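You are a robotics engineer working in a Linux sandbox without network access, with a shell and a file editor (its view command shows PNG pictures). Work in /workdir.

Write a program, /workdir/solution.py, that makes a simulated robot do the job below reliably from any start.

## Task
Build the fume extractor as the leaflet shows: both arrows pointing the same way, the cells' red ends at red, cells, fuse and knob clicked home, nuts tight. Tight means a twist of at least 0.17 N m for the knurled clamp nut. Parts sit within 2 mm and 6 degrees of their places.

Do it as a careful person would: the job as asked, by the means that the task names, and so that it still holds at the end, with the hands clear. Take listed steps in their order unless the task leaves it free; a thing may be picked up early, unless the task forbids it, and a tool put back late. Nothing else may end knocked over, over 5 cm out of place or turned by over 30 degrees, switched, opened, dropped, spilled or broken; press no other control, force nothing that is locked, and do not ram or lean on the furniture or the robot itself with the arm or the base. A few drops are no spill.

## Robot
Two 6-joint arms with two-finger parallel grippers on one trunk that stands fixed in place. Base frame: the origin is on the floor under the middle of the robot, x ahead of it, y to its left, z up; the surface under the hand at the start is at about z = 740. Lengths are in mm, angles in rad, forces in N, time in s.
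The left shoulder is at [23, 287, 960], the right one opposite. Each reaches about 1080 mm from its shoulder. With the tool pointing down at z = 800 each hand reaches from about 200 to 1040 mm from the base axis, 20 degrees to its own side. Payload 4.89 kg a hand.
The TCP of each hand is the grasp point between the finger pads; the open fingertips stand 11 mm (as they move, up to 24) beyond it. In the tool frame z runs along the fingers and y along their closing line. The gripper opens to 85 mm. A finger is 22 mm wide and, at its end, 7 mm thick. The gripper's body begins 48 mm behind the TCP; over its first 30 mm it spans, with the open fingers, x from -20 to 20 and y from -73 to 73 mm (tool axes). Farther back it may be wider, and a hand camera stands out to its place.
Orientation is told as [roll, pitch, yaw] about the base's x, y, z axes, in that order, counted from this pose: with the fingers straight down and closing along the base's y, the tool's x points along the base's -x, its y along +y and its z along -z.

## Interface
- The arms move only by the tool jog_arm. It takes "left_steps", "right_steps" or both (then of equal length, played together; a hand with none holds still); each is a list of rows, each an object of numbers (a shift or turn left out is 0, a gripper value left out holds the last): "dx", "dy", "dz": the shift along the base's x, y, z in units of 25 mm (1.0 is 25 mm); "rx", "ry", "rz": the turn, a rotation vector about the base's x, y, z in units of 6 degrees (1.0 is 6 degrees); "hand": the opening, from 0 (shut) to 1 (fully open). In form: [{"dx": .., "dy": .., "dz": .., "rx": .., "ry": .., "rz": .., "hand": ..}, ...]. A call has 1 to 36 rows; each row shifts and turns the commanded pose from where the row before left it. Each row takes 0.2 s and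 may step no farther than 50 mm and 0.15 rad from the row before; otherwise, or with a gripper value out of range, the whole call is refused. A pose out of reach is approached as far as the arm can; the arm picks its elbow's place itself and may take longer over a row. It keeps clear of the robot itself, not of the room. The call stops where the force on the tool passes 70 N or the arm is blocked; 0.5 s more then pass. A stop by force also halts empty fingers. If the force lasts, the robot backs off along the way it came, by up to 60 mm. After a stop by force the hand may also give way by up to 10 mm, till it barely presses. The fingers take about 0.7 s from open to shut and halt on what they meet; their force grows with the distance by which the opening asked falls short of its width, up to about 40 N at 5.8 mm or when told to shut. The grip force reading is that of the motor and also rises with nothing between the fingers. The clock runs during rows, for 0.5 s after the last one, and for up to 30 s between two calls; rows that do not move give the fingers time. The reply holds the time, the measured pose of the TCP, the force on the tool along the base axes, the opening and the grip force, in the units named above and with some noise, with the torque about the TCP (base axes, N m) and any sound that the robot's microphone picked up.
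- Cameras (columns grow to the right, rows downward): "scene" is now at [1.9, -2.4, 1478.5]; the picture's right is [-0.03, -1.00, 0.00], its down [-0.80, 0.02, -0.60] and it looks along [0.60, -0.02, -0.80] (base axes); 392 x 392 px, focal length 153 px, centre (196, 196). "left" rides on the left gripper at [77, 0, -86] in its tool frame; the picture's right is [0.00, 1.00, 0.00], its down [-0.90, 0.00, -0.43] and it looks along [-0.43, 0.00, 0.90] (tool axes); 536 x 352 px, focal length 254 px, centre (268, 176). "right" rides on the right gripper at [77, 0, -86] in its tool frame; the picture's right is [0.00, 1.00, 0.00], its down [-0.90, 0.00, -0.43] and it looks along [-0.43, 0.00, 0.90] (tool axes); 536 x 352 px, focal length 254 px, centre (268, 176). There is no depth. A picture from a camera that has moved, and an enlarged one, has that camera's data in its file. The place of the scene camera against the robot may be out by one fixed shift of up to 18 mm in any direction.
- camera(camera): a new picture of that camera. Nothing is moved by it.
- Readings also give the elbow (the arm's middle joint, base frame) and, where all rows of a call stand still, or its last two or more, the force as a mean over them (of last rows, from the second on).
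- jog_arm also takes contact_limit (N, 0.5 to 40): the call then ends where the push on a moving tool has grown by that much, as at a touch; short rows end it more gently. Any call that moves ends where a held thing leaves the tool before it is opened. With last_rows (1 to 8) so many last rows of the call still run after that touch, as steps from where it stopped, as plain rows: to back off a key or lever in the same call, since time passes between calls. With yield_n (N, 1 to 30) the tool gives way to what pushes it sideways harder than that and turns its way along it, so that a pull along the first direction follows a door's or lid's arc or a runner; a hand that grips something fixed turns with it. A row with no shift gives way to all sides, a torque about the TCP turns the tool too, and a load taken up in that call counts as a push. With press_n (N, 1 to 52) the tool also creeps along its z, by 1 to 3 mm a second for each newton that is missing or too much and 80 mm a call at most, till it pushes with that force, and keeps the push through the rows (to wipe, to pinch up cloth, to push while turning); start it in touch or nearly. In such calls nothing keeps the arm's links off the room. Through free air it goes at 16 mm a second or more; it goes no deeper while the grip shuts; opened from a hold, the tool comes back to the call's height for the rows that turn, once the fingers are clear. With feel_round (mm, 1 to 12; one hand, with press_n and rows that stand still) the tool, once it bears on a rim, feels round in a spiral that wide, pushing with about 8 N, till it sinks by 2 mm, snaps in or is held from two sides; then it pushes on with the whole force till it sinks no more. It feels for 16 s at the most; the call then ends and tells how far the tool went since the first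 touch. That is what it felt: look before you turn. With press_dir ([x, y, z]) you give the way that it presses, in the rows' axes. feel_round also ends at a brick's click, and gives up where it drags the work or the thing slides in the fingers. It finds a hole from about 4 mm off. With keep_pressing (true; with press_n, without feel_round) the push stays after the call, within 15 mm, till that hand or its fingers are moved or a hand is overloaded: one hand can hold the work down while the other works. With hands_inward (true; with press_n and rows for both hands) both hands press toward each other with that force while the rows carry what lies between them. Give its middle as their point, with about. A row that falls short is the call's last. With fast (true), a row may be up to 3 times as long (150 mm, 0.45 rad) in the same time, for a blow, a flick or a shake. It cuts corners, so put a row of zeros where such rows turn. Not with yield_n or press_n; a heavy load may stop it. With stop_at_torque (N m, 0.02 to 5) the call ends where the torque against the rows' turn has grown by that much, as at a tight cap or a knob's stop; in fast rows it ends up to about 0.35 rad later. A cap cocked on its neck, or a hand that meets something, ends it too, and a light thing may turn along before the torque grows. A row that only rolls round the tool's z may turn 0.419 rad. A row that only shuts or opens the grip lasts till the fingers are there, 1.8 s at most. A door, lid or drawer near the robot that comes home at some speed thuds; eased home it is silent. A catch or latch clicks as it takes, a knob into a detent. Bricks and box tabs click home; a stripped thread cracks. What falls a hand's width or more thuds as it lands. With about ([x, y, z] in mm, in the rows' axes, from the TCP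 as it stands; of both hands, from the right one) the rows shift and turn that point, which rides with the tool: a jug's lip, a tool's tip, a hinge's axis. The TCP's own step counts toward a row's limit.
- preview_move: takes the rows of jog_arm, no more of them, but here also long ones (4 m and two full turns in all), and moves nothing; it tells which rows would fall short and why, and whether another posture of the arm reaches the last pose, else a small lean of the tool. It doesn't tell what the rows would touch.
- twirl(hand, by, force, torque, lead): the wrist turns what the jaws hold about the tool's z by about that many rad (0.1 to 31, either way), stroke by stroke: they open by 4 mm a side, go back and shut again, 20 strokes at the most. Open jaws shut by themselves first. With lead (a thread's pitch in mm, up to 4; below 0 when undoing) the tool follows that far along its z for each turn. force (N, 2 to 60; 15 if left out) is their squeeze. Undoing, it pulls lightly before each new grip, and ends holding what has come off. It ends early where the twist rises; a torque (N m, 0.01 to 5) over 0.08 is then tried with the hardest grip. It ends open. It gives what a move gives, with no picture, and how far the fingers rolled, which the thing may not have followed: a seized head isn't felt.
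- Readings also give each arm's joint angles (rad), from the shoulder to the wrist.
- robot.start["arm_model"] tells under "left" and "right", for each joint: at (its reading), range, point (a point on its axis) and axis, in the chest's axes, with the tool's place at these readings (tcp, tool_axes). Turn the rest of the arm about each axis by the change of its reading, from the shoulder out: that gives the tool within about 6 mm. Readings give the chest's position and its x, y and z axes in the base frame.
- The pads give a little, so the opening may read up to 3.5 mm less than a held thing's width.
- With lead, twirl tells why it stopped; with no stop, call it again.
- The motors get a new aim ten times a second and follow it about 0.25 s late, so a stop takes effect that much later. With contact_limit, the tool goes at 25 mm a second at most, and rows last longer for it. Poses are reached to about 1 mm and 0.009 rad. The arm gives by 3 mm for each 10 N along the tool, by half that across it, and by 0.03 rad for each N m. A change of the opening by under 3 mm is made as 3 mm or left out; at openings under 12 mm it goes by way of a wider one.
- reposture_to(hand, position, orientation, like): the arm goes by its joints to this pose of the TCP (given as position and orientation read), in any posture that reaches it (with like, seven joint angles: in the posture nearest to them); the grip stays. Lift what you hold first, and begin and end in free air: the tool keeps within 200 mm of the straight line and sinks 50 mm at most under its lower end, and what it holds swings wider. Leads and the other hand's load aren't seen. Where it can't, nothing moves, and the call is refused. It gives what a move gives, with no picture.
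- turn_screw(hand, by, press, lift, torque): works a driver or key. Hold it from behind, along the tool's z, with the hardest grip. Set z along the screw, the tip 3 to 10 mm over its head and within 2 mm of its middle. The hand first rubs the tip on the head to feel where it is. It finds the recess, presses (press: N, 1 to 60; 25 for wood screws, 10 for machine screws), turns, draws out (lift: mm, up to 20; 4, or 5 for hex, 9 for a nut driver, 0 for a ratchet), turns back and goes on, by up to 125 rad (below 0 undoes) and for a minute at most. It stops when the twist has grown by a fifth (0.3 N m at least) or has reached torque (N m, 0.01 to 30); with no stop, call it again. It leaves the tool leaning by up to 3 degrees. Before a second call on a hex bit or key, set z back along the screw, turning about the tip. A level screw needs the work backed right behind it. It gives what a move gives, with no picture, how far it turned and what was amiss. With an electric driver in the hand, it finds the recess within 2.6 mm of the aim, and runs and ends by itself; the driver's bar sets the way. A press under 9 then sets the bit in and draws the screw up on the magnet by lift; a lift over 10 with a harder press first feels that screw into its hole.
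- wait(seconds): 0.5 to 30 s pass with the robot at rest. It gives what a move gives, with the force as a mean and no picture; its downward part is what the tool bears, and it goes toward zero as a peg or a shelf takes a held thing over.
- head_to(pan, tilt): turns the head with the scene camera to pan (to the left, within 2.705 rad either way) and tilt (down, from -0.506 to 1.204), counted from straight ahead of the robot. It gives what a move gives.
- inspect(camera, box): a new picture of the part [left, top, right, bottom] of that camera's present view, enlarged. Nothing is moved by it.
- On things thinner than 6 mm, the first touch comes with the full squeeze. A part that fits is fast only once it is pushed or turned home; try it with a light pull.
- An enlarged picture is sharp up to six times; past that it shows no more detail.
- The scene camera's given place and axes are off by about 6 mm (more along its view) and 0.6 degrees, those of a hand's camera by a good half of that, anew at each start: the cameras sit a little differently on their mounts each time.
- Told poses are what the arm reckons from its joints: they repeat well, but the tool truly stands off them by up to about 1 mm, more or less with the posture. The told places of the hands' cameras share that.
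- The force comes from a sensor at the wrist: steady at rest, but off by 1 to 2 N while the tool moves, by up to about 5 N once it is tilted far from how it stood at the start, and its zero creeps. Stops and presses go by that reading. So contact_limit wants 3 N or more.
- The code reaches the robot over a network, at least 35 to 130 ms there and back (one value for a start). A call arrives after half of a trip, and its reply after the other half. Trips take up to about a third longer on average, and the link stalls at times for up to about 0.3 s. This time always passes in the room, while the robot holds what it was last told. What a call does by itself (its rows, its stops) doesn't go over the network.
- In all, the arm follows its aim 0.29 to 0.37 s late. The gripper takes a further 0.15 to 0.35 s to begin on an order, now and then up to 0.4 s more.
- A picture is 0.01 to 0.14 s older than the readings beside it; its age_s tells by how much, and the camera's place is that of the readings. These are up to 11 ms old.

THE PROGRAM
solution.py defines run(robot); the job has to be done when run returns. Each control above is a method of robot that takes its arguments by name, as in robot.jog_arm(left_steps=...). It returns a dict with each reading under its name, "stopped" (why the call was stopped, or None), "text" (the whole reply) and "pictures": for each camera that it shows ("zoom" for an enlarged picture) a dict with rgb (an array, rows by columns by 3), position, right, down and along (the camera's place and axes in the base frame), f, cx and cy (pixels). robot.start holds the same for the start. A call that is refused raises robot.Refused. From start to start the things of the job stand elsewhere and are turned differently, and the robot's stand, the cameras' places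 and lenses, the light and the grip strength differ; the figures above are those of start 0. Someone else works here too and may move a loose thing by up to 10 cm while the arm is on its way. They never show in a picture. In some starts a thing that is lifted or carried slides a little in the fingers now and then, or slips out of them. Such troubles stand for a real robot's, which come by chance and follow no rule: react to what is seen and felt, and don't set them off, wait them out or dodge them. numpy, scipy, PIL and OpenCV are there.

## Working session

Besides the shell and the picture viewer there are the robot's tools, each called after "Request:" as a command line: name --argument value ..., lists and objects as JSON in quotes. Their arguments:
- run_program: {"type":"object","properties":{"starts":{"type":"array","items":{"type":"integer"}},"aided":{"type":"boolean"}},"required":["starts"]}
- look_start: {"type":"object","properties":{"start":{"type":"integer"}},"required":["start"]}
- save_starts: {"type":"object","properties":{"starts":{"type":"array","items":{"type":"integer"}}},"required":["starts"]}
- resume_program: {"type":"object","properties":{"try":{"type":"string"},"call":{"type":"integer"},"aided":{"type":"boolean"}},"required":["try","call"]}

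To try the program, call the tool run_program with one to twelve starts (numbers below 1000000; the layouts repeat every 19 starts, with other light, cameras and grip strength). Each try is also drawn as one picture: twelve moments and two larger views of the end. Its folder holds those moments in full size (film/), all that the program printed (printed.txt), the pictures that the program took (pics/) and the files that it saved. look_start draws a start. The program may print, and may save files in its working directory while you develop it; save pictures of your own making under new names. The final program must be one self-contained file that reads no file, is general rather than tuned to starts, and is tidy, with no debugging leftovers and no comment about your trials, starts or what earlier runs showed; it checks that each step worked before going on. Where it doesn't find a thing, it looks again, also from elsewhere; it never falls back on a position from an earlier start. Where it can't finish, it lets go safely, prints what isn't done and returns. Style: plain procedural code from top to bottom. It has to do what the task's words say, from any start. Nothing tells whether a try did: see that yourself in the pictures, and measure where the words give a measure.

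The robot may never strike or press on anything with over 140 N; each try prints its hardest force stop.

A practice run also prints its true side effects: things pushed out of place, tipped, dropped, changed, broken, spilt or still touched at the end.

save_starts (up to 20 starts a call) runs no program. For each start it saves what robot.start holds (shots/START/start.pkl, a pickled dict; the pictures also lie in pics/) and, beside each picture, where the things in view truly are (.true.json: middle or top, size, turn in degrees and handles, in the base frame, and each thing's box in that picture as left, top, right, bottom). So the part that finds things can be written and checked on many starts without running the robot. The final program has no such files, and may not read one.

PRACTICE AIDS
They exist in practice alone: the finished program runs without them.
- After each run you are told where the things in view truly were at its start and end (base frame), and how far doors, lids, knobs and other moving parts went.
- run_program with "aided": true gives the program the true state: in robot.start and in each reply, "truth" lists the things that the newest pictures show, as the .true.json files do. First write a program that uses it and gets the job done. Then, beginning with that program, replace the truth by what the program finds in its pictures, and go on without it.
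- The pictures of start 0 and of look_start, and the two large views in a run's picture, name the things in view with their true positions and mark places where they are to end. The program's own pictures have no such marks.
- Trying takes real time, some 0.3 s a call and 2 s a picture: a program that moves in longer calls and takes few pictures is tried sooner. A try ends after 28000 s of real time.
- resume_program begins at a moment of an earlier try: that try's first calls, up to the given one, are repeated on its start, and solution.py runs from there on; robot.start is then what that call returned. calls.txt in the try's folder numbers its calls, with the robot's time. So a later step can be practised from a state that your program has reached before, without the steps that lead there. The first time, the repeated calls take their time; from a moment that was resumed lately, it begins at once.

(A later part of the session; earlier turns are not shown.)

```bash
cd /workdir && cat src/a_geom.py src/ba_parts.py src/bb_kinds.py
```

```text
import functools
import itertools
from types import SimpleNamespace

import cv2
import numpy as np
from scipy.optimize import least_squares
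from scipy.spatial import ConvexHull
from scipy.spatial.distance import cdist
from scipy.spatial.transform import Rotation

X, Y, Z = np.eye(3)
TABLE = 740.0
S = SimpleNamespace()  # the robot, its last readings, and what is known of the scene
MOUNT = {}  # for each camera, how it truly sits against its told pose


# ---------------------------------------------------------------- poses (4 x 4, mm)

def frame(p=(0, 0, 0), R=None):
    T = np.eye(4)
    T[:3, 3] = p
    if R is not None:
        T[:3, :3] = R
    return T


def turn(axis, degrees):
    """A pose that turns about an axis through the origin."""
    return frame(R=Rotation.from_rotvec(unit(axis) * np.radians(degrees)).as_matrix())


def shift(x=0.0, y=0.0, z=0.0):
    return frame((x, y, z))


def nudge(step):
    """The pose for three shifts and a rotation vector."""
    return frame(step[:3], Rotation.from_rotvec(step[3:]).as_matrix())


def difference(T):
    """The three shifts and the rotation vector of a pose."""
    return np.r_[T[:3, 3], Rotation.from_matrix(T[:3, :3]).as_rotvec()]


def inv(T):
    return frame(-T[:3, :3].T @ T[:3, 3], T[:3, :3].T)


def carry(T, points):
    return np.asarray(points, float) @ T[:3, :3].T + T[:3, 3]


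def unit(v):
    v = np.asarray(v, float)
    return v / np.maximum(np.linalg.norm(v, axis=-1, keepdims=True), 1e-9)


def angle(a, b):
    return np.degrees(np.arccos(np.clip(unit(a) @ unit(b), -1, 1)))


def axes(p, y, z):
    """The pose at p with this z axis, its y axis as near to y as can be."""
    z = unit(z)
    x = unit(np.cross(y, z))
    return frame(p, np.stack([x, np.cross(z, x), z], 1))


# ---------------------------------------------------------------- shapes

def box(x0, x1, y0, y1, z0, z1):
    return np.array(list(itertools.product((x0, x1), (y0, y1), (z0, z1))), float)


def ring(radius, z, x=0.0, y=0.0, sides=32):
    a = np.arange(sides) * 2 * np.pi / sides
    return np.stack([x + radius * np.cos(a), y + radius * np.sin(a), np.full(sides, float(z))], 1)


def rod(radius, z0, z1, x=0.0, y=0.0, sides=32):
    return np.r_[ring(radius, z0, x, y, sides), ring(radius, z1, x, y, sides)]


def oblong(x0, x1, y0, y1, z):
    return np.array([(x0, y0, z), (x1, y0, z), (x1, y1, z), (x0, y1, z)], float)


def shape(solids, marks=(), spacing=1.5, plain=()):
    """A model from convex solids and flat marks (outline, normal), with points along its edges.
    The plain solids only hide things: their edges are not looked for."""
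    edges, planes = [], []
    for count, corners in enumerate(list(solids) + list(plain)):
        hull = ConvexHull(corners)
        planes.append(np.unique(hull.equations.round(6), axis=0))
        normals = hull.equations[:, :3]
        for i, neighbours in enumerate(hull.neighbors if count < len(solids) else ()):
            for k, j in enumerate(neighbours):
                bend = normals[i] @ normals[j]
                if j > i and bend < 0.99999:
                    a, b = corners[np.delete(hull.simplices[i], k)]
                    edges.append((a, b, normals[i], normals[j], bend < 0.75))
    for outline, normal in marks:
        edges += [(a, b, normal, normal, True) for a, b in zip(outline, np.roll(outline, -1, 0))]
    rows = []
    for a, b, n1, n2, sharp in edges:
        n = max(1, int(np.linalg.norm(b - a) / spacing))
        rows += [np.r_[a + (b - a) * (k + 0.5) / n, unit(b - a), n1, n2, sharp] for k in range(n)]
    rows = np.array(rows).reshape(-1, 13)
    corners = list(solids) + list(plain)
    middles = np.array([c.mean(0) for c in corners])
    return SimpleNamespace(corners=corners, planes=planes, middles=middles, points=rows[:, :3], along=rows[:, 3:6],
                           radii=np.array([np.linalg.norm(c - m, axis=1).max() for c, m in zip(corners, middles)]),
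                           n1=rows[:, 6:9], n2=rows[:, 9:12], sharp=rows[:, 12] > 0, hull=np.vstack(corners))


def hidden(model, T, points, eye, margin=-0.15):
    """Which points the model at pose T hides from the eye."""
    local, eye = carry(inv(T), points), carry(inv(T), eye)
    out = np.zeros(len(points), bool)
    middle = local.mean(0)
    share = np.clip((model.middles - middle) @ (eye - middle) / np.sum((eye - middle) ** 2), 0, 1)
    apart = np.linalg.norm(model.middles - middle - share[:, None] * (eye - middle), axis=1) - model.radii - margin
    for k in np.flatnonzero(apart < np.linalg.norm(local - middle, axis=1).max()):
        planes = model.planes[k]
        start = local @ planes[:, :3].T + planes[:, 3] - margin
        end = planes[:, :3] @ eye + planes[:, 3] - margin
        near = np.flatnonzero(~((start > 0) & (end > 0)).any(1) & ~out)
        start = start[near]
        cross = start / np.where(np.abs(start - end) < 1e-9, 1e-9, start - end)
        out[near] = np.where(start > 0, cross, 0).max(1) < np.where(end > 0, cross, 1).min(1)
    return out


def skin(solid, count=120):
    """Points spread over a convex solid's surface, with their normals."""
    hull = ConvexHull(solid)
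    a, b, c = np.moveaxis(solid[hull.simplices], 1, 0)
    area = np.cumsum(np.linalg.norm(np.cross(b - a, c - a), axis=1))
    k = np.arange(count) + 0.5
    face = np.searchsorted(area, k / count * area[-1])
    u, v = np.sqrt(k * 0.7549 % 1)[:, None], (k * 0.5698 % 1)[:, None]
    return a[face] * (1 - u) + b[face] * u * (1 - v) + c[face] * u * v, hull.equations[face, :3]


def block(x, y, half_x, half_y, height):
    return box(x - half_x, x + half_x, y - half_y, y + half_y, 0, height)


def rounded(half_x, half_y, radius, z0, z1):
    return np.array([(sx * (half_x - radius + radius * np.cos(a)), sy * (half_y - radius + radius * np.sin(a)), z)
                     for sx in (-1, 1) for sy in (-1, 1) for a in np.radians([0, 22.5, 45, 67.5, 90]) for z in (z0, z1)])


def along_y(points):
    """The same shape with its y and z changed over."""
    return np.asarray(points, float)[:, [0, 2, 1]]


def arrow(tail, neck, point, shaft, head, z):
    return np.array([(shaft, tail, z), (shaft, neck, z), (head, neck, z), (0, point, z),
                     (-head, neck, z), (-shaft, neck, z), (-shaft, tail, z)], float)


# ---------------------------------------------------------------- the housing and its board
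# Housing axes: the origin lies under its middle, x runs from the cells to the duct, the air goes to -y.
# The board's axes are the same, lower by the housing's feet.

DUCT_X, DUCT_TOP, FLOOR, FEET, BOARD = 32.0, 64.75, 4.0, 0.9, 10.0
SLOTS = [(-63.4, 3), (-35.6, 25), (-4.4, 10), (21.4, 14), (45.1, 6), (63.4, 3)]
STUDS = [(-7.4, -57.9), (71.4, 57.9)]
HOLDERS = [(-28.0, 36.0), (-61.0, 36.0)]
SHAFT, SOCKET = (-50.0, -58.0), (-50.0, -28.0)
RACK = [(-124, 10), (-80, 3), (-30, 25), (22, 6), (66, 3), (112, 14)]
RACK_Y = 160.0


def housing_model():
    solids = [box(-79.7, 80, -77.7, 77.7, 0, FLOOR), box(-75.5, -24.3, -75.5, -12.4, FLOOR, 23.6),
              box(-4.6, 4.6, -12, 12, 23.6, 32) + (*SOCKET, 0), np.r_[rod(3, 23.6, 34.5, *SHAFT, 16), ring(2.3, 35.3, *SHAFT, 16)]]
    ends = [-71.25] + [y + side * (thick / 2 + 0.33) for y, thick in SLOTS for side in (-1, 1)] + [71.25]
    for side in (-1, 1):
        rib, wall, outside = DUCT_X + side * np.array([26.4, 30.4, 34.45])
        solids.append(box(wall, outside, -71.25, 71.25, FLOOR, DUCT_TOP))
        solids += [np.r_[box(rib, wall, a, b, FLOOR, 61.5), oblong(rib, wall, a + 1.6, b - 1.6, 64.55)]
                   for a, b in zip(ends[::2], ends[1::2])]
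    for x, y in STUDS:
        solids += [rod(7, FLOOR, DUCT_TOP + 0.2, x, y), rod(2.45, DUCT_TOP, 72.2, x, y, 16)]
    marks = [(carry(shift(-2.45, 0, 45.3) @ turn(Y, -90), arrow(22, -4.2, -22.3, 4.2, 11.5, 0)), -X)]
    marks += [(oblong(-0.55, 0.55, y - 2.7, y + 2.7, 32) + (*SOCKET, 0), Z) for y in (-4.6, 4.6)]
    for x, y in HOLDERS:
        for side in (-1, 1):
            solids.append(box(x - 10.7, x + 10.7, y + side * 33.35, y + side * 36.85, FLOOR, 22.85))
            solids += [box(x + side * 9.8, x + side * 12.4, y + at - 2.85, y + at + 2.85, FLOOR, 17.6) for at in (-24, 24)]
        marks += [(oblong(x - 3.3, x + 3.3, 21.45, 23.15, FLOOR), Z), (oblong(x - 0.85, x + 0.85, 19, 25.6, FLOOR), Z)]
    return shape(solids, marks, spacing=2.0)


def board_model():
    """The board with its rack, cradles, rests and stops."""
    solids = [box(-152, 148, -220, 220, -BOARD, 0), block(-124, -40, 6, 13, 8)]
    for side in (-1, 1):
        solids += [block(x + side * (thick / 2 + 2.6), RACK_Y, 1.9, 21.8, 13) for x, thick in RACK]
        solids.append(block(66 + side * 36, -160, 4, 30, 8))
        for other in (-1, 1):
            solids += [block(x + other * 11.1, -160 + side * 24, 1.45, 3, 13) for x in (-78, -38)]
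            solids += [block(side * 83.6, other * 51, 3, 10, 6), block(side * 52, other * 81.5, 10, 3, 6)]
        solids += [block(x, -160 + side * 24, 9.7, 3, 3.5) for x in (-78, -38)]
    return shape([], plain=solids)


HOUSING, FIXTURES = housing_model(), board_model()
RAISED = shape([], plain=FIXTURES.corners[1:])
LEAFLET = shape([], plain=[np.r_[oblong(160, 400, -270, 270, -BOARD), oblong(340, 400, -270, 270, 270)]])


# ---------------------------------------------------------------- the gripper, in the tool's axes

FULL_OPENING, PAD_HALF = 85.0, 11.0
CAMERA = axes((76.6, 0, -86.2), (-0.9028, 0, -0.43), (-0.43, 0, 0.9028))


def fingertip(opening):
    """How far the fingertips stand beyond the TCP."""
    return np.sqrt(57.5 ** 2 - (opening / 2 - 5.7) ** 2) - 33.15


def both_sides(solids):
    return [solid * (1, side, 1) for solid in solids for side in (-1, 1)]


def crust(solids, spacing):
    """Points all over the solids' faces and edges."""
    faces = [skin(solid, int(ConvexHull(solid).area / (1.5 * spacing) ** 2))[0] for solid in solids]
    return np.vstack([*solids, *faces, shape(solids, spacing=spacing).points])


@functools.cache
def gripper(opening):
    """The hand at an opening: its pads as a camera sees them, what of it blocks the view, and points that must stay clear."""
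    y, z = opening / 2, fingertip(opening)
    outline = [(x, z - 37.3) for x in (-PAD_HALF, PAD_HALF)]
    outline += [(side * (6 + 5 * np.cos(a)), z - 5 + 5 * np.sin(a)) for side in (-1, 1) for a in np.radians([0, 30, 60, 90])]
    pads = [np.array([(u, y + depth, v) for u, v in outline for depth in layer]) for layer in ((0, 1.55), (1.55, 6.6))]
    elbow = 62 + 0.14 * opening
    fingers = [box(-PAD_HALF, PAD_HALF, y, y + 7, z - 37.5, z),
               np.r_[oblong(-7, 7, y + 6, y + 13, z - 6.5), box(-8, 8, y + 3, y + 32, z - 56, z - 44)]]
    links = [np.r_[box(-15, 15, y + 1, y + 14, z - 50, z - 37), box(-20, 20, 8, 21, -82, -66)],
             np.r_[box(-13, 13, y + 20, y + 33, z - 56, z - 44), box(-17, 17, 40, elbow, -86, -60)]]
    body = [np.r_[oblong(-20, 20, -22, 22, -48), box(-20, 20, -42, 42, -101, -76)], rod(39, -165, -101, sides=16),
            box(-58, -32, -18, 18, -120, -82), box(36, 70, -8, 8, -126, -100),
            np.array([(u, side * 15, v) for u, v in ((63, -94), (87, -82), (99, -105), (77, -115)) for side in (-1, 1)], float)]
    return SimpleNamespace(pads=shape(both_sides(pads), spacing=1.0), blind=shape([], plain=both_sides(fingers + links) + body[:1]),
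                           fingers=crust(both_sides(fingers), 2.0), body=crust(both_sides(links) + body, 6.0),
                           whole=shape([], plain=both_sides(fingers + links) + body))


# ---------------------------------------------------------------- the loose parts, each in the axes it has when built in

ANY_TURNS = Rotation.random(20000, 0).as_matrix()


def spins(axis, count):
    return [turn(axis, 360 * k / count) for k in range(count)]


def upright(up):
    """The turn that brings this axis of a part to the top."""
    return inv(axes((0, 0, 0), X if abs(up[1]) > 0.9 else Y, up))


def patch(points, normal):
    return np.asarray(points, float), np.tile(normal, (len(points), 1))


def hold(tip, closing, approach, width, cost=0.0, give=2):
    """A way to hold a part, with either finger on either side. G is the tool's pose in the part's axes.
    tip: where the middle of the fingers' ends comes. give: how much higher they may take it."""
    return [SimpleNamespace(G=axes(tip, side * closing, approach) @ shift(z=-fingertip(width)), width=width, cost=cost,
                            give=give, low=False) for side in (1, -1)]


def leaning(corner, closing, up, toward, degrees, width, cost, low=False):
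    """A hold for turning a part over: the hand leans from up toward another axis, its pads' lowest corner at corner.
    low: the corner must come as near to the ground as it can."""
    s, c = np.sin(np.radians(degrees)), np.cos(np.radians(degrees))
    holds = hold(corner + PAD_HALF * (s * up - c * toward), closing, -c * up - s * toward, width, cost)
    for way in holds:
        way.low = low
    return holds


def rolling(ground, up, radius, degrees, cost):
    """A leaning hold that stays clear of the ground both while a round part stands on this end and while it lies."""
    corner = (ground + 1.3 * up) * Z + (2 * PAD_HALF * np.cos(np.radians(degrees)) - radius + 1.3) * Y
    return leaning(corner, X, up * Z, Y, degrees, 2 * radius, cost)


def distinct(turns, alike, degrees):
    """Poses from those of the turns that lie so far apart, not counting what leaves the part as it was."""
    kept = []
    while len(turns):
        kept.append(frame(R=turns[0]))
        same = np.array([(kept[-1] @ T)[:3, :3] for T in alike])
        turns = turns[np.einsum("nij,kij->nk", turns, same).max(1) < 1 + 2 * np.cos(np.radians(degrees))]
    return kept


def kind(name, model, paint, alike, ups, holds, round_about=None, thick=None, berths=(), shows=1.0, lean=180):
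    """paint: colours with the spots that show them. alike: the turns that leave the part as it was.
    ups: the axes that may point up when it is set down, the best first. lean: how far it may tilt after a fall.
    round_about: the axis of a round part. thick: that of a plate.
    berths: its poses in the places that the board has for it. shows: the share of its edges that stand out."""
    middle = (model.hull.min(0) + model.hull.max(0)) / 2
    size = np.ptp(model.hull, axis=0).max()
    level = np.array([(turn(Z, yaw) @ upright(up))[:3, :3] for up in ups for yaw in range(0, 360, 10 if size > 50 else 15)])
    tumbled = np.r_[level, ANY_TURNS[ANY_TURNS[:, 2, 2] > np.cos(np.radians(lean))]]
    return SimpleNamespace(name=name, model=model, paint=paint, alike=alike, ups=ups, holds=holds,
                           rests=distinct(level, alike, 6), tumbles=distinct(tumbled, alike, np.clip(1150 / size, 12, 22)),
                           round_about=round_about, thick=thick, berths=berths, shows=shows, middle=middle, size=size,
                           crust=crust(model.corners, min(4.0, size / 10)))


def in_rack(thick):
    return [shift(x, RACK_Y, 30) @ turn(Z, 90) for x, gap in RACK if gap == thick]


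def plate_kind(name, thick, colour, inner):
    body = box(-30, 30, -thick / 2, thick / 2, -30, 30)
    marks = [(along_y(outline) + side * thick / 2 * Y, side * Y) for outline in inner for side in (-1, 1)]
    points, normals = skin(body, 500)
    rim = np.abs(points[:, [0, 2]]).max(1) > 26.5
    holds = hold(15 * Z, Y, -Z, thick, give=10)
    for degrees in (40, 50):
        holds += leaning(25 * Z + (1 - thick / 2) * Y, X, Y, Z, degrees, 60, 40, low=thick < 8)
    return kind(name, shape([body], marks), [(colour, points[rim], normals[rim])],
                [a @ b for a in spins(Y, 4) for b in spins(Z, 2)], [Z, Y], holds, thick=thick, berths=in_rack(thick))


def fan_kind():
    body = along_y(rounded(30, 30, 2.3, -12.5, 12.5))
    marks = [(carry(side, arrow(10.6, -1.95, -10.8, 1.8, 5.55, 30)), side[:3, 2]) for side in spins(Y, 4)]
    marks += [(along_y(ring(radius, side * 12.5)), side * Y) for radius, side in ((27.85, 1), (27.85, -1), (11, -1))]
    paint = [("black", *skin(body)), ("white", *patch(along_y(ring(6, -12.5, sides=8)), -Y)),
             ("black", *patch(along_y(ring(6, 12.5, sides=8)), Y))]
    for side in spins(Y, 4):
        head = np.array([(-3, -3.6, 30), (3, -3.6, 30), (0, -6, 30)])
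        paint += [("white", *patch(carry(side, head), side[:3, 2])),
                  ("black", *patch(carry(side, head[:2] * (1.3, -1, 1)), side[:3, 2]))]
    holds = hold(17 * Z, Y, -Z, 25, give=4)
    for side, degrees in itertools.product((-1, 1), (35, 45, 55)):
        holds += leaning(14 * Z - side * 7 * Y, X, side * Y, Z, degrees, 60, 10)
    return kind("fan", shape([body], marks), paint, spins(Y, 4), [Z, Y, -Y], holds, berths=in_rack(25))


def cell_kind():
    red, purple = along_y(rod(9.25, -31.85, -22.3)), along_y(rod(9.25, -22.3, 31.85))
    model = shape([red, purple], [(along_y(ring(6.85, 31.85)), Y)], 1.2, plain=[along_y(rod(3.9, -33.2, -31.85, sides=8))])
    holds = [way for along in (0, -5, 5) for way in hold(along * Y - 4.5 * Z, X, -Z, 18.5, abs(along), give=1)]
    return kind("cell", model, [("purple", *skin(purple)), ("red", *skin(red))], spins(Y, 36), [Z], holds, Y)


def fuse_kind():
    body = box(-2.3, 2.3, -9.4, 9.4, 6.5, 18.5)
    blades = [box(-0.33, 0.33, y - 2.6, y + 2.6, 0, 6.5) for y in (-4.6, 4.6)]
    holds = hold(9 * Z, X, -Z, 5) + hold((-1.3, 0, 12.5), Y, -X, 19, 30)
    for degrees in (30, 38, 45):
        holds += leaning(np.array([-1.3, 0, 16.5]), Y, X, Z, degrees, 19, degrees / 3, low=True)
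    return kind("fuse", shape([body] + blades, spacing=0.7), [("yellow", *skin(body))], spins(Z, 2), [X, Z], holds)


def knob_kind():
    body = np.r_[rod(9.8, 0, 15.3), ring(9.3, 15.8)]
    paint = [("red", *skin(body)), ("red", *patch(ring(1.5, 15.8, sides=6), Z)), ("hole", *patch(ring(1.5, 0, sides=6), -Z))]
    holds = hold(4 * Z, X, -Z, 20, give=4)
    for ground, up, degrees in ((0, 1, 60), (0, 1, 45), (15.8, -1, 60), (15.8, -1, 45)):
        holds += rolling(ground, up, 10, degrees, 10)
    return kind("knob", shape([body], [(ring(3.15, 0, sides=16), -Z)], 0.8), paint, spins(Z, 24), [Z, X, -Z], holds, Z)


def nut_kind():
    body, hub = carry(turn(Z, 15), rod(12, 6, 16, sides=12)), rod(6.5, 0, 6)
    marks = [(ring(2.8, 0, sides=16), -Z), (ring(2.8, 16, sides=16), Z)]
    holds = hold(6 * Z, X, -Z, 23.2, give=3) + rolling(0, 1, 11.6, 45, 10) + rolling(0, 1, 11.6, 55, 10)
    holds += rolling(16, -1, 11.6, 60, 10) + rolling(16, -1, 11.6, 54, 16)
    return kind("nut", shape([body, hub], marks, 0.8), [("dark", *skin(body)), ("dark", *skin(hub))],
                spins(Z, 12), [Z, X, -Z], holds, Z)


def cover_kind():
    plate, handle = rounded(47.45, 71.45, 5, 0, 4), box(-6, 6, -19.8, 19.8, 4, 25.6)
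    marks = [(ring(2.9, 4, side * 39.45, side * 57.9, 16), Z) for side in (-1, 1)]
    return kind("cover", shape([plate, handle], marks, 2.0), [("grey", *skin(plate))], spins(Z, 2), [Z],
                hold(8 * Z, X, -Z, 12, give=4) + hold(8 * Z, Y, -Z, 40, 5, give=4),
                berths=[shift(66, -160, 8) @ turn(Z, 90)], shows=0.82, lean=35)


FRAME = [oblong(-26, 26, -26, 26, 0)]
FAN, CELL, FUSE, KNOB, NUT, COVER = fan_kind(), cell_kind(), fuse_kind(), knob_kind(), nut_kind(), cover_kind()
DUST = plate_kind("dust filter", 6, "blue", FRAME)
PLEATED = plate_kind("pleated filter", 14, "pale", FRAME)
CARBON = plate_kind("carbon filter", 10, "green", FRAME)
GUARD = plate_kind("wire guard", 3, "plain", [ring(radius, 0) for radius in (27, 20.7, 14.1)])
```

```bash
cd /workdir && cat src/ca_fit.py src/cb_find.py src/d_arm.py
```

```text
# ---------------------------------------------------------------- fitting models to pictures

def eye_of(view):
    """The true pose of the camera that took the view."""
    return view.told @ MOUNT[view.camera]


def project(view, points):
    local = carry(inv(eye_of(view)), points)
    return local[..., :2] / np.maximum(local[..., 2:], 1.0) * view.f + view.middle


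def sight(view, pixel):
    """The camera's place and the direction of the ray through a pixel."""
    eye = eye_of(view)
    flat = (np.asarray(pixel, float) - view.middle) / view.f
    return eye[:3, 3], unit(np.concatenate([flat, np.ones_like(flat[..., :1])], -1) @ eye[:3, :3].T)


def on_level(view, pixel, height):
    origin, ray = sight(view, pixel)
    return origin + ray * ((height - origin[2]) / np.minimum(ray[..., 2:], -1e-3))


def inside(view, pixels, border=3):
    return ((pixels > border) & (pixels < np.array(view.rgb.shape[1::-1]) - border)).all(-1)


def sample(image, pixels):
    where = (pixels - 0.5).astype(np.float32)
    return cv2.remap(image, where[..., 0], where[..., 1], cv2.INTER_LINEAR, borderMode=cv2.BORDER_REPLICATE)


def unhidden(view, points, index, others):
    """Those of the indices whose points the view shows."""
    index = index[inside(view, project(view, points[index]))]
    for model, pose, margin in [(model, pose, -0.15) for model, pose in others] + view.blinds:
        if len(index):
            index = index[~hidden(model, pose, points[index], eye_of(view)[:3, 3], margin)]
    return index


def edges_in_view(model, T, view, others=(), most=10 ** 6):
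    """The indices of the model's edge points that the view should show."""
    to_eye = unit(carry(inv(T), eye_of(view)[:3, 3]) - model.points)
    a, b = (model.n1 * to_eye).sum(1), (model.n2 * to_eye).sum(1)
    shown = (a * b < 0) | (model.sharp & (np.minimum(a, b) > 0) & (np.maximum(a, b) > 0.2))
    index = np.flatnonzero(shown & (np.abs((model.along * to_eye).sum(1)) < 0.96))
    return unhidden(view, carry(T, model.points), index[::1 + len(index) // most], [(model, T), *others])


def find_edges(model, T, view, index, reach):
    """Looks across each edge, up to reach mm, for a step in colour.
    Gives the picture's normals, the pixels found and how clear each step is."""
    points = carry(T, model.points[index])
    pixels = project(view, points)
    along = unit(project(view, points + 0.1 * model.along[index] @ T[:3, :3].T) - pixels)
    across = along[:, ::-1] * (-1, 1)
    per_mm = view.f / np.linalg.norm(T[:3, 3] - view.told[:3, 3])
    span = max(2.0, reach * per_mm)
    step = max(0.5, span / 14)
    offsets = np.arange(-np.ceil(span / step) - 3, np.ceil(span / step) + 3.5) * step
    line = pixels[:, None] + offsets[None, :, None] * across[:, None]
    side = max(1.0, 0.45 * per_mm)
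    profile = sum(sample(view.smooth, line + k * side * along[:, None]) for k in (-1, -0.5, 0, 0.5, 1)) / 5
    slope = np.linalg.norm(profile[:, 4:] + profile[:, 3:-1] - profile[:, 1:-3] - profile[:, :-4], axis=2) / 2
    offsets = offsets[3:-3]
    before, here, after = slope[:, :-2], slope[:, 1:-1], slope[:, 2:]
    worth = np.where((here >= before) & (here > after), np.sqrt(here), 0) * np.exp(-(offsets / span) ** 2)
    best = worth.argmax(1)
    before, here, after = (s[np.arange(len(best)), best] for s in (before, here, after))
    found = offsets[best] + step * np.clip(0.5 * (before - after) / np.minimum(before + after - 2 * here, -1e-6), -0.5, 0.5)
    clear = np.where(worth.max(1) > 0, np.clip(here / view.grain - 1, 0, 2) / 2, 0)
    return across, pixels + found[:, None] * across, clear


def edge_errors(view, points, across, found):
    """Each edge's error in mm, and the direction in which its point must move to change it."""
    eye = eye_of(view)
    local = carry(inv(eye), points)
    normal = np.c_[across, -(across * (found - view.middle)).sum(1) / view.f]
    normal = unit(normal)
    return (local * normal).sum(1), normal @ eye[:3, :3].T


def fit(model, T, views, slack, reaches=(4, 2, 1, 0.6), others=(), pivot=np.eye(4)):
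    """Moves the pose T till the model's edges lie on those in the views.
    slack: how far (mm, degrees) it may be expected to move, in the axes that the pivot has in the model."""
    T, pivot = nudge(difference(T)), nudge(difference(pivot))
    start = T @ pivot
    stiff = 1 / np.r_[slack[:3], np.radians(slack[3:])] ** 2
    support = 0.0
    for reach in reaches:
        shown = [(view, edges_in_view(model, T, view, others)) for view in views]
        shown = [(view, index) for view, index in shown if len(index)]
        if not shown:
            break
        points = carry(inv(pivot), np.vstack([model.points[index] for _, index in shown]))
        for _ in range(2):
            found = [find_edges(model, T, view, index, reach) for view, index in shown]
            clear = np.concatenate([f[2] for f in found])
            for width in (1.0, 0.7, 0.5):
                parts = [edge_errors(view, carry(T, model.points[index]), f[0], f[1])
                         for (view, index), f in zip(shown, found)]
                error = np.concatenate([p[0] for p in parts])
                normal = np.vstack([p[1] for p in parts]) @ (T @ pivot)[:3, :3]
                J = np.c_[normal, np.cross(points, normal)]
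                weight = clear / (1 + (error / (0.6 * width * reach)) ** 2) ** 2 / (0.6 * max(reach, 0.8)) ** 2
                pull = J.T @ (weight * error) + stiff * difference(inv(start) @ T @ pivot)
                T = T @ pivot @ nudge(-np.linalg.solve((J.T * weight) @ J + np.diag(stiff), pull)) @ inv(pivot)
        support = float(np.mean(clear * np.exp(-(error / 0.45) ** 2)))
    return SimpleNamespace(T=T, support=support, count=sum(len(index) for _, index in shown))


# ---------------------------------------------------------------- recognising a part

COLOURS = {  # hue (degrees) with its tolerance, saturation from and to, brightness from and to (the table's is about 1)
    "red": (0, 13, 0.42, 1, 0.2, 9), "orange": (24, 10, 0.5, 1, 0.3, 9), "yellow": (50, 12, 0.45, 1, 0.35, 9),
    "green": (130, 30, 0.28, 1, 0.2, 9), "blue": (219, 14, 0.45, 1, 0.25, 9), "purple": (257, 18, 0.36, 1, 0.2, 9),
    "black": (0, 180, 0, 0.45, 0, 0.47), "dark": (0, 180, 0, 0.45, 0, 0.58), "grey": (0, 180, 0, 0.35, 0.28, 0.64),
    "white": (0, 180, 0, 0.22, 0.55, 9),
    "pale": (0, 180, 0, 0.13, 0.62, 9), "plain": (0, 180, 0, 0.3, 0.4, 9), "hole": (0, 180, 0, 1, 0, 0.48),
    "cloth": (0, 180, 0.35, 1, 0.1, 9)}


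def tint(view, colour):
    """Where the view shows the colour."""
    if colour not in view.maps:
        hue, within, least, most, dark, bright = COLOURS[colour]
        h, s, v = cv2.split(cv2.cvtColor(view.smooth / 190, cv2.COLOR_RGB2HSV))
        v /= np.clip(np.percentile(v[::4, ::4], 85), 0.95, 1.4)
        found = (np.abs((h - hue + 180) % 360 - 180) <= within) & (s >= least) & (s <= most) & (v >= dark) & (v <= bright)
        view.maps[colour] = found.astype(np.float32)
    return view.maps[colour]


def edge_maps(view, width):
    """For eight directions, where an edge that faces that way lies within about width pixels."""
    width = int(np.clip(round(width), 1, 12))
    if width not in view.maps:
        image = cv2.GaussianBlur(view.smooth, (0, 0), 0.3 + 0.15 * width)
        dx, dy = (cv2.Sobel(image, cv2.CV_32F, *order) / 8 for order in ((1, 0), (0, 1)))
        xx, yy, xy = (dx * dx).sum(2), (dy * dy).sum(2), (dx * dy).sum(2)
        strength = np.sqrt(xx + yy) * (1.5 + 0.15 * width) / view.grain
        strength = np.clip(strength - 1, 0, None) / (strength + 2)
        facing = np.arctan2(2 * xy, xx - yy)
        disc = cv2.getStructuringElement(cv2.MORPH_ELLIPSE, (width // 2 * 2 + 1,) * 2)
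        maps = np.array([cv2.GaussianBlur(cv2.dilate(strength * np.clip(np.cos(facing - k * np.pi / 4), 0, 1) ** 2, disc),
                                          (0, 0), 0.5 * width) for k in range(8)], np.float32)
        view.maps[width] = maps - 0.6 * maps.mean(0)
    return view.maps[width]


def cells_of(view, points, shifts):
    """The picture's cell for each point under each shift, as a flat index."""
    eye, (rows, columns) = eye_of(view), view.rgb.shape[:2]
    local = carry(inv(eye), points).astype(np.float32).T[:, None] + (shifts @ eye[:3, :3]).astype(np.float32).T[:, :, None]
    u, v = local[:2] * (view.f / np.maximum(local[2], 1)) + view.middle[:, None, None].astype(np.float32)
    return np.clip(v, 0, rows - 1).astype(int) * columns + np.clip(u, 0, columns - 1).astype(int)


def colour_match(paint, model, T, views, shifts, others):
    """For each shift, how well the views show the model's colours where they should."""
    total, weights = np.zeros(len(shifts)), 1e-6
    if not paint:
        return total
    points, normals = (np.vstack([p[k] for p in paint]) for k in (1, 2))
    group = np.concatenate([[k] * len(p[1]) for k, p in enumerate(paint)])
    points, normals = carry(T, points), normals @ T[:3, :3].T
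    for view in views:
        facing = (unit(view.told[:3, 3] - points) * normals).sum(1)
        index = unhidden(view, points, np.flatnonzero(facing > 0.15), [(model, T), *others])
        for k in np.unique(group[index]):
            spots = index[group[index] == k][:40]
            weight = (2.0 if k == 0 else 1.0) * facing[spots].mean() * min(1.0, len(spots) / min(8, len(paint[k][1])))
            total += weight * tint(view, paint[k][0]).ravel()[cells_of(view, points[spots], shifts)].mean(1)
            weights += weight
    return total / weights


def match(model, paint, T, views, step, counts, others=(), along=np.eye(3)):
    """Tries the pose under a grid of shifts along three axes. Gives the best score with its pose."""
    shifts = step * np.stack(np.meshgrid(*[np.arange(-n, n + 1) for n in counts]), -1).reshape(-1, 3) @ along.T
    total, seen = np.zeros(len(shifts)), 10
    for view in views:
        index = edges_in_view(model, T, view, others, most=240)
        if len(index):
            points = carry(T, model.points[index])
            run = project(view, points + 0.1 * model.along[index] @ T[:3, :3].T) - project(view, points)
            facing = np.round(np.arctan2(run[:, 0], -run[:, 1]) / (np.pi / 8)).astype(int) % 8
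            maps = edge_maps(view, step * view.f / np.linalg.norm(T[:3, 3] - view.told[:3, 3]))
            total += maps.ravel()[cells_of(view, points, shifts) + facing * maps[0].size].sum(1)
            seen += len(index)
    score = total / seen
    best = np.argsort(-score)[:150]
    score = score[best] + 0.4 * colour_match(paint, model, T, views, shifts[best], others)
    return score.max(), frame(shifts[best[score.argmax()]]) @ T


def about(point, change, T):
    """The pose T turned about a point."""
    return frame(point) @ change @ frame(-np.asarray(point)) @ T


def settle(kind, T, views, others, slack=(3, 3, 3, 8, 8, 8), reaches=(2.5, 1.5, 1, 0.6), pivot=None):
    """Fits a part from near its pose, and rates the result by edges and colours."""
    found = fit(kind.model, T, views, slack, reaches, others, frame(kind.middle) if pivot is None else pivot)
    found.colour = colour_match(kind.paint, kind.model, found.T, views, np.zeros((1, 3)), others)[0]
    found.worth = found.support / kind.shows * min(1.0, found.count / 60) * found.colour
    return found


def recognise(kind, poses, views, others, spread=5, coarse=False):
    """The best poses of the part that can be reached from these rough ones, which are the rougher if coarse."""
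    step = 1.5 + kind.size / 45
    rough = [match(kind.model, kind.paint, T, views, 1.7 * step if coarse else step, (spread, spread, 3), others) for T in poses]
    fits = []
    for score, T in sorted(rough, key=lambda r: -r[0])[:10 if coarse else 4]:
        for degrees, stride in [(13, step), (9, step)] * coarse + [(9, 0.6 * step), (9, 0.6 * step), (4, 0.6 * step)]:
            middle = carry(T, kind.middle)
            near = [T] + [about(middle, turn(axis, side * degrees), T) for axis in (X, Y, Z) for side in (-1, 1)]
            score, T = max((match(kind.model, kind.paint, N, views, stride, (2, 2, 2), others) for N in near), key=lambda r: r[0])
        fits.append(settle(kind, T, views, others))
    return fits


def best_of(finds):
    return max(finds, key=lambda found: found.worth)

# ---------------------------------------------------------------- the arms

SIDE, OTHER = {"left": 1, "right": -1}, {"left": "right", "right": "left"}
DOWN = frame(R=np.diag([-1.0, 1.0, -1.0]))
STILL = {"dx": 0.0}
UPPER_ARM, FOREARM, WRIST_OFFSET, WRIST, HAND = 425.0, 392.0, 134.0, 100.0, 242.0


def call(name, **arguments):
    reply = getattr(S.robot, name)(**arguments)
    if "left_position" in reply:
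        S.now = reply
    S.clicks += any(line.startswith("heard") and ("snap" in line or "click" in line) for line in reply["text"].splitlines())
    return reply


def reading(hand, name):
    return np.array(S.now[hand + "_" + name], float)


def tool(hand):
    """The tool's pose, counted the way that its camera's place is."""
    R = Rotation.from_euler("xyz", reading(hand, "orientation")).as_matrix()
    return frame(reading(hand, "position") + S.offset[hand], R) @ DOWN


def opening(hand):
    return int(round(float(reading(hand, "opening"))))


def jaws(hand):
    """How far apart the pads' faces are."""
    return round(S.held.width) if S.held is not None and S.held.hand == hand else max(0, opening(hand))


def held_pose():
    return tool(S.held.hand) @ inv(S.held.G)


def shoulder_of(hand):
    return np.add(S.robot.start["arm_model"][hand]["point"][0], S.robot.start["chest position"])


def posture(hand, T):
    """How the arm stands, elbow up, with its tool at T: its angles, its links, and whether it gets there."""
    side, z, shoulder = SIDE[hand], T[:3, 2], shoulder_of(hand)
    wrist = T[:3, 3] - HAND * z
    out = wrist - shoulder
    radius = max(np.hypot(out[0], out[1]), WRIST_OFFSET)
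    heading = np.arctan2(out[1], out[0]) + side * np.arcsin(WRIST_OFFSET / radius)
    ahead, across = np.array([[np.cos(heading), np.sin(heading), 0], [-np.sin(heading), np.cos(heading), 0]])
    link = unit(np.cross(z, across))
    inner = wrist - WRIST * link
    end = inner + side * WRIST_OFFSET * across
    span = np.linalg.norm(end - shoulder)
    bend = np.arccos(np.clip((UPPER_ARM ** 2 + span ** 2 - FOREARM ** 2) / (2 * UPPER_ARM * span), -1, 1))
    rise = np.arctan2((end - shoulder)[2], (end - shoulder) @ ahead) + bend
    elbow = shoulder + UPPER_ARM * (np.cos(rise) * ahead + np.sin(rise) * Z)
    angles = np.array([heading, -np.arctan2(link[2], link @ ahead), np.arcsin(np.clip(z @ across, -1, 1)),
                       np.arctan2(np.cross(link, T[:3, 0]) @ z, -link @ T[:3, 0])])
    links = [(elbow, end), (end + side * 20 * across, inner), (inner - 20 * link, wrist), (wrist - 20 * z, wrist + 70 * z)]
    good = 240 < span < UPPER_ARM + FOREARM - 8 and radius > 260 and abs(angles[2]) < 1.25 and abs(angles[3]) < 2.88
    return SimpleNamespace(angles=angles, links=links, span=span, good=good)


def between(hand, A, B, stride):
    """Poses from A to B on a straight line, the wrist turning the way that its joints allow."""
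    a, b = posture(hand, A).angles, posture(hand, B).angles
    shares = np.linspace(0, 1, 9)

    def pose(share):
        angles = a + share * (b - a)
        R = Rotation.from_euler("ZYX", angles[:3]) * Rotation.from_rotvec(Z * angles[3])
        return frame(A[:3, 3] + share * (B - A)[:3, 3], R.as_matrix()) @ DOWN

    swing = 8 * max(np.linalg.norm(difference(inv(pose(s)) @ pose(t))[3:]) for s, t in zip(shares, shares[1:]))
    count = int(np.ceil(max(1, np.linalg.norm((B - A)[:3, 3]) / stride, swing / 0.14)))
    return [pose((k + 1) / count) for k in range(count)]


def row(A, B):
    turned = Rotation.from_matrix(B[:3, :3] @ A[:3, :3].T).as_rotvec(degrees=True)
    return dict(zip(("dx", "dy", "dz", "rx", "ry", "rz"), np.r_[(B - A)[:3, 3] / 25, turned / 6].tolist()))


def move(hand, *goals, stride=45.0, width=None, rest=0, **options):
    """Takes the tool through the goals, with a pause at each corner. Tells whether it was stopped."""
    rows, pose = [], tool(hand)
    for goal in goals:
        poses = [pose] + between(hand, pose, goal, stride)
        rows += [STILL] * bool(rows) + [row(A, B) for A, B in zip(poses, poses[1:])]
        pose = goal
    rows += [STILL] * rest
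    if width is not None:
        rows[0] = dict(rows[0], hand=float(width / FULL_OPENING))
    return any(call("jog_arm", **{hand + "_steps": rows[first:first + 36]}, **options)["stopped"]
               for first in range(0, len(rows), 36))


def set_grip(hand, width):
    call("jog_arm", **{hand + "_steps": [{"hand": float(np.clip(width / FULL_OPENING, 0, 1))}]})


def press(hand, forces):
    """Presses straight down with one force after another till something clicks, then eases off. Tells whether it clicked."""
    clicks, rows = S.clicks, {hand + "_steps": [STILL] * 7}
    for force in forces:
        if S.clicks == clicks:
            call("jog_arm", **rows, press_n=force, press_dir=[0, 0, -1])
    call("jog_arm", **rows, press_n=2, press_dir=[0, 0, -1])
    return S.clicks > clicks
```

```bash
cd /workdir && cat src/e_room.py
```

```text
# ---------------------------------------------------------------- what is in the way

MAP_CORNER, MAP_SIZE, REACHES = np.array([-480, -700]), (900, 1400), np.array([0, 1, 2, 3, 4, 6, 9])
SHARED, SIDE_WALL, BACK_WALL = 330.0, 735.0, 330.0  # how far from the board's middle an arm may go: across, outward, ahead
SHOULDER = 275.0  # how near it may come to the other arm's first axis
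LINK_SKIN = 50 * np.r_[ring(1, 0, sides=10), ring(0.7, -0.7, sides=8), [-Z]]


def things(without=None):
    """The models and poses of all that is known to lie about."""
    return [(HOUSING, S.housing), (FIXTURES, S.board), (LEAFLET, S.board)] + [
        (part.kind.model, part.T) for part in S.parts if part is not without and part.T is not None]


def map_cell(points):
    cell = np.round(np.asarray(points)[..., :2] - S.board[:2, 3] - MAP_CORNER).astype(int)
    return np.clip(cell[..., 0], 0, MAP_SIZE[0] - 1), np.clip(cell[..., 1], 0, MAP_SIZE[1] - 1)


def map_places(x, y):
    return np.stack(np.meshgrid(x, y, indexing="ij"), -1) + S.board[:2, 3] + MAP_CORNER


def table_height():
    return S.board[2, 3] - BOARD


def obstacles(without=None):
    """The height of everything, millimetre by millimetre, and the greatest height within each of the reaches."""
    heights = S.cloth + np.float32(table_height())
    for model, T in things(without):
        for corners, planes in zip(model.corners, model.planes):
            corners, normals = carry(T, corners), planes[:, :3] @ T[:3, :3].T
            x, y = map_cell(corners)
            covered = np.zeros((np.ptp(x) + 1, np.ptp(y) + 1), np.uint8)
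            cv2.fillConvexPoly(covered, cv2.convexHull(np.c_[y - y.min(), x - x.min()].astype(np.int32)), 1)
            up = normals[:, 2] > 0.2
            places = map_places(np.arange(x.min(), x.max() + 1), np.arange(y.min(), y.max() + 1))
            tops = ((normals @ T[:3, 3] - planes[:, 3])[up] - places @ normals[up, :2].T) / normals[up, 2]
            region = heights[x.min():x.max() + 1, y.min():y.max() + 1]
            np.maximum(region, covered * np.minimum(tops.min(2, initial=9999), corners[:, 2].max()), out=region)
    return np.array([cv2.dilate(heights, cv2.getStructuringElement(cv2.MORPH_ELLIPSE, (2 * r + 1,) * 2)) for r in REACHES])


def clearance(room, points):
    """About how near the points come to anything, up to the largest reach; below 0 if they are inside."""
    x, y = map_cell(points)
    above = (points[:, 2] - room[:, x, y]).min(1)
    return min(above[0], REACHES[-1], np.hypot(REACHES[:-1], np.maximum(above[1:], 0)).min())


def arm_clearance(room, hand, T, width):
    """The clearance of the gripper's body and the arm's links; below 0 also where the arm cannot or may not go."""
    arm = posture(hand, T)
    if not arm.good:
        return -1.0
    spine = np.vstack([np.linspace(a, b, 2 + int(np.linalg.norm(b - a) / 30)) for a, b in arm.links])
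    points = np.r_[carry(T, gripper(width).body), (spine[:, None] + LINK_SKIN).reshape(-1, 3)]
    outward = SIDE[hand] * (points[:, 1] - S.board[1, 3])
    if outward.min() < -SHARED or outward.max() > SIDE_WALL or points[:, 0].max() > S.board[0, 3] + BACK_WALL:
        return -1.0
    return min(clearance(room, points), np.linalg.norm((points - shoulder_of(OTHER[hand]))[:, :2], axis=1).min() - SHOULDER)


def in_free_air(room, hand, T, width, load=np.zeros((0, 3))):
    lower = shift(z=-8) @ T
    return arm_clearance(room, hand, lower, width) > 5 and clearance(room, carry(lower, np.r_[gripper(width).fingers, load])) > 8


def fly(hand, goal, width=None, rest=0):
    """Takes the tool to the goal: straight up as far as needed, across, and straight down. Tells whether it got there."""
    room, start, widest = obstacles(), tool(hand), max(jaws(hand), round(width or 0))
    load = np.zeros((0, 3)) if S.held is None else carry(inv(S.held.G), S.held.kind.crust)
    lowest = min(start[2, 3], goal[2, 3])
    for level in np.arange(lowest, max(lowest + 1, table_height() + 300), 15):
        up, over = (shift(z=max(0, level - T[2, 3])) @ T for T in (start, goal))
        if all(in_free_air(room, hand, T, widest, load) for T in [up] + between(hand, up, over, 20)):
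            break
    if up[2, 3] > start[2, 3] and move(hand, up, stride=30):
        return False
    stopped = move(hand, over, width=width, rest=rest if over[2, 3] == goal[2, 3] else 0)
    if not stopped and over[2, 3] > goal[2, 3]:
        stopped = move(hand, goal, stride=25, rest=rest)
    return not stopped and np.linalg.norm((tool(hand) - goal)[:3, 3]) < 4


def park(hand):
    """Takes the hand aside, to where its camera looks at the housing."""
    fly(hand, aimed(carry(S.board, 70 * Z), 650, -68 * SIDE[hand], 35), FULL_OPENING, rest=2)


def travel(hand, goal, width=None, rest=0):
    """Makes this the working hand, and takes it to the goal."""
    if S.working != hand:
        park(S.working)
        S.working = hand
    return fly(hand, goal, width, rest)


def approach(hand, goal, width=None):
    """Travels to the goal, the last of the way down slowly and ready to stop at a touch."""
    return travel(hand, shift(z=35) @ goal, width) and not move(hand, goal, stride=5, rest=2, contact_limit=10)


# ---------------------------------------------------------------- taking pictures

def view_of(camera, shot):
    rgb = np.asarray(shot["rgb"])
    R = Rotation.from_matrix(np.stack([shot["right"], shot["down"], shot["along"]], 1)).as_matrix()
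    smooth = cv2.GaussianBlur((rgb * S.gain[camera]).astype(np.float32), (0, 0), 0.7)
    blinds = [(gripper(jaws(OTHER[camera])).whole, tool(OTHER[camera]), 1.0), (gripper(jaws(camera)).blind, tool(camera), 1.0)]
    return SimpleNamespace(camera=camera, rgb=rgb, smooth=smooth, told=frame(shot["position"], R), f=shot["f"],
                           middle=np.array([shot["cx"], shot["cy"]]), blinds=blinds, grain=3.0, maps={})


def viewpoint(hand, T):
    """Where a picture would be taken from with the tool at T."""
    shot = S.robot.start["pictures"][hand]
    return SimpleNamespace(camera=hand, rgb=shot["rgb"], told=T @ CAMERA, f=shot["f"], middle=np.array([shot["cx"], shot["cy"]]),
                           blinds=[(gripper(jaws(hand)).blind, T, 1.0)])


def picture(hand, points=None, border=0.0):
    """A new view from a hand's camera, enlarged round the points and a border (mm) if there are any."""
    if points is None:
        shot = call("camera", camera=hand)["pictures"][hand]
    else:
        wide = viewpoint(hand, tool(hand))
        size = np.array(wide.rgb.shape[1::-1])
        pixels = np.clip(project(wide, np.vstack([points + border * step for step in (X, -X, Y, -Y, Z, -Z)])), 0, size)
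        span = size * np.clip((np.ptp(pixels, axis=0) / size).max(), 1 / 6, 1)
        corner = np.clip((pixels.min(0) + pixels.max(0) - span) / 2, 0, size - span)
        shot = call("inspect", camera=hand, box=np.r_[corner, corner + span].tolist())["pictures"]["zoom"]
    R = np.stack([shot["right"], shot["down"], shot["along"]], 1)
    S.offset[hand] = (frame(shot["position"], R) @ inv(CAMERA))[:3, 3] - reading(hand, "position")
    return view_of(hand, shot)


def aimed(point, distance, yaw, tilt=0.0):
    """The tool's pose that puts a point a little above the middle of the picture, clear of the fingers."""
    T = turn(Z, yaw) @ turn(Y, -tilt) @ DOWN
    return frame(point - carry(T @ CAMERA, (0, -0.07 * distance, distance))) @ T


def hand_for(point):
    """The hand on the point's side, or the working one if the point is near the middle."""
    aside = point[1] - S.board[1, 3]
    return S.working if abs(aside) < 100 else "left" if aside > 0 else "right"


def look_at(part):
    """Two close views of the part's place, from well apart directions."""
    point, size = carry(part.T, part.kind.middle), part.kind.size
    hand, room, others, views, used = hand_for(point), obstacles(), things(part), [], []
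    spots = point + 0.3 * size * np.r_[ring(1, 0, sides=6), [Z]]
    for _ in range(2):
        options = []
        for yaw, tilt, distance in itertools.product(range(-150, 151, 30), (0, 15), (150 + size, 210 + size)):
            T = aimed(point, distance, yaw, tilt)
            if all(abs(yaw - other) >= 60 for other in used) and in_free_air(room, hand, T, jaws(hand)):
                shown = len(unhidden(viewpoint(hand, T), spots, np.arange(len(spots)), others))
                swing = abs(abs(yaw - used[-1]) - 90) if used else abs(yaw)
                options.append((swing - 30 * shown + distance - tilt, yaw, T))
        if not options:
            break
        _, yaw, T = min(options, key=lambda option: option[0])
        used.append(yaw)
        travel(hand, T, rest=2)
        views.append(picture(hand, spots, 0.45 * size + 8))
    return views


# ---------------------------------------------------------------- finding the housing and truing the cameras

def biggest_blob(mask):
    count, labels, stats, middles = cv2.connectedComponentsWithStats(mask.astype(np.uint8))
    return middles[1 + stats[1:, cv2.CC_STAT_AREA].argmax()] if count > 1 else None


def pads_seen(hand):
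    """The pose of the hand's own pads in its camera."""
    pads = gripper(opening(hand)).pads
    view = picture(hand, carry(tool(hand), pads.hull), 9)
    view.blinds = []
    rough = match(pads, [("black", *skin(pads.corners[0])), ("black", *skin(pads.corners[1]))], tool(hand), [view], 1.2, (6, 6, 6))[1]
    found = fit(pads, rough, [view], (4, 4, 4, 0.4, 0.4, 0.4), (2, 1.2, 0.7, 0.5))
    return SimpleNamespace(seen=inv(eye_of(view)) @ found.T, told=view.told, support=found.support)


def housing_in(view, step, slack):
    """Fits the housing to the view, from about where it was; with a step (mm), after a search round that place."""
    others = things()[1:] + ([] if S.held is None else [(S.held.kind.model, held_pose())])
    rough = match(HOUSING, (), S.housing, [view], step, (4, 4, 4), others)[1] if step else S.housing
    found = fit(HOUSING, rough, [view], slack, (2.5, 1.5, 1, 0.6), others)
    return SimpleNamespace(T=found.T, seen=inv(eye_of(view)) @ found.T, told=view.told, support=found.support)


def check_housing():
    """Measures the housing's small play anew with the working hand's camera. Tells whether it is still there."""
    S.housing = S.sites[S.working]
    view = picture(S.working, carry(S.housing, HOUSING.hull), 10)
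    found = housing_in(view, 0, (0.07, 0.07, 0.05, 0.02, 0.02, 0.04))
    if found.support < 0.55:
        moved = housing_in(view, 1.0, (2, 2, 0.05, 0.02, 0.02, 1))
        if moved.support > max(0.45, found.support + 0.1):
            found, S.sites = moved, {hand: moved.T @ inv(S.housing) @ site for hand, site in S.sites.items()}
    if found.support > 0.25:
        S.housing = found.T
    return found.support > 0.25


def side_views(points):
    """The waiting hand's view of the points, set right by where it shows the housing."""
    view = picture(OTHER[S.working], np.r_[points, carry(S.housing, HOUSING.hull)], 6)
    found = housing_in(view, 1.5, (3, 3, 3, 0.3, 0.3, 0.3))
    view.told = S.housing @ inv(found.T) @ view.told
    return [view] if found.support > 0.25 else []


def true_camera(hand, pads, sightings):
    """Sets the camera's mount so that it sees the pads on the hand, and the housing in one place from everywhere."""
    ray = axes(5 * Z, Y, 5 * Z - CAMERA[:3, 3])

    def errors(x):
        mount, housing = nudge(x[:6]), S.housing @ nudge(x[6:])
        rows = [x[:6] / (5, 5, 5, 0.008, 0.008, 0.008)]
        rows += [difference(inv(ray) @ CAMERA @ mount @ p.seen @ ray) / (0.1, 0.1, 0.6, 0.01, 0.01, 0.01) for p in pads]
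        rows += [difference(inv(housing) @ s.told @ mount @ s.seen) / (0.5, 0.5, 0.6, 0.003, 0.003, 0.002) for s in sightings]
        return np.concatenate(rows)

    x = least_squares(errors, np.zeros(12), loss="soft_l1", x_scale=np.tile(np.repeat([1, 0.005], 3), 2)).x
    MOUNT[hand] = nudge(x[:6])
    S.housing = S.sites[hand] = S.housing @ nudge(x[6:])
    S.board = S.housing @ shift(z=-FEET)
```

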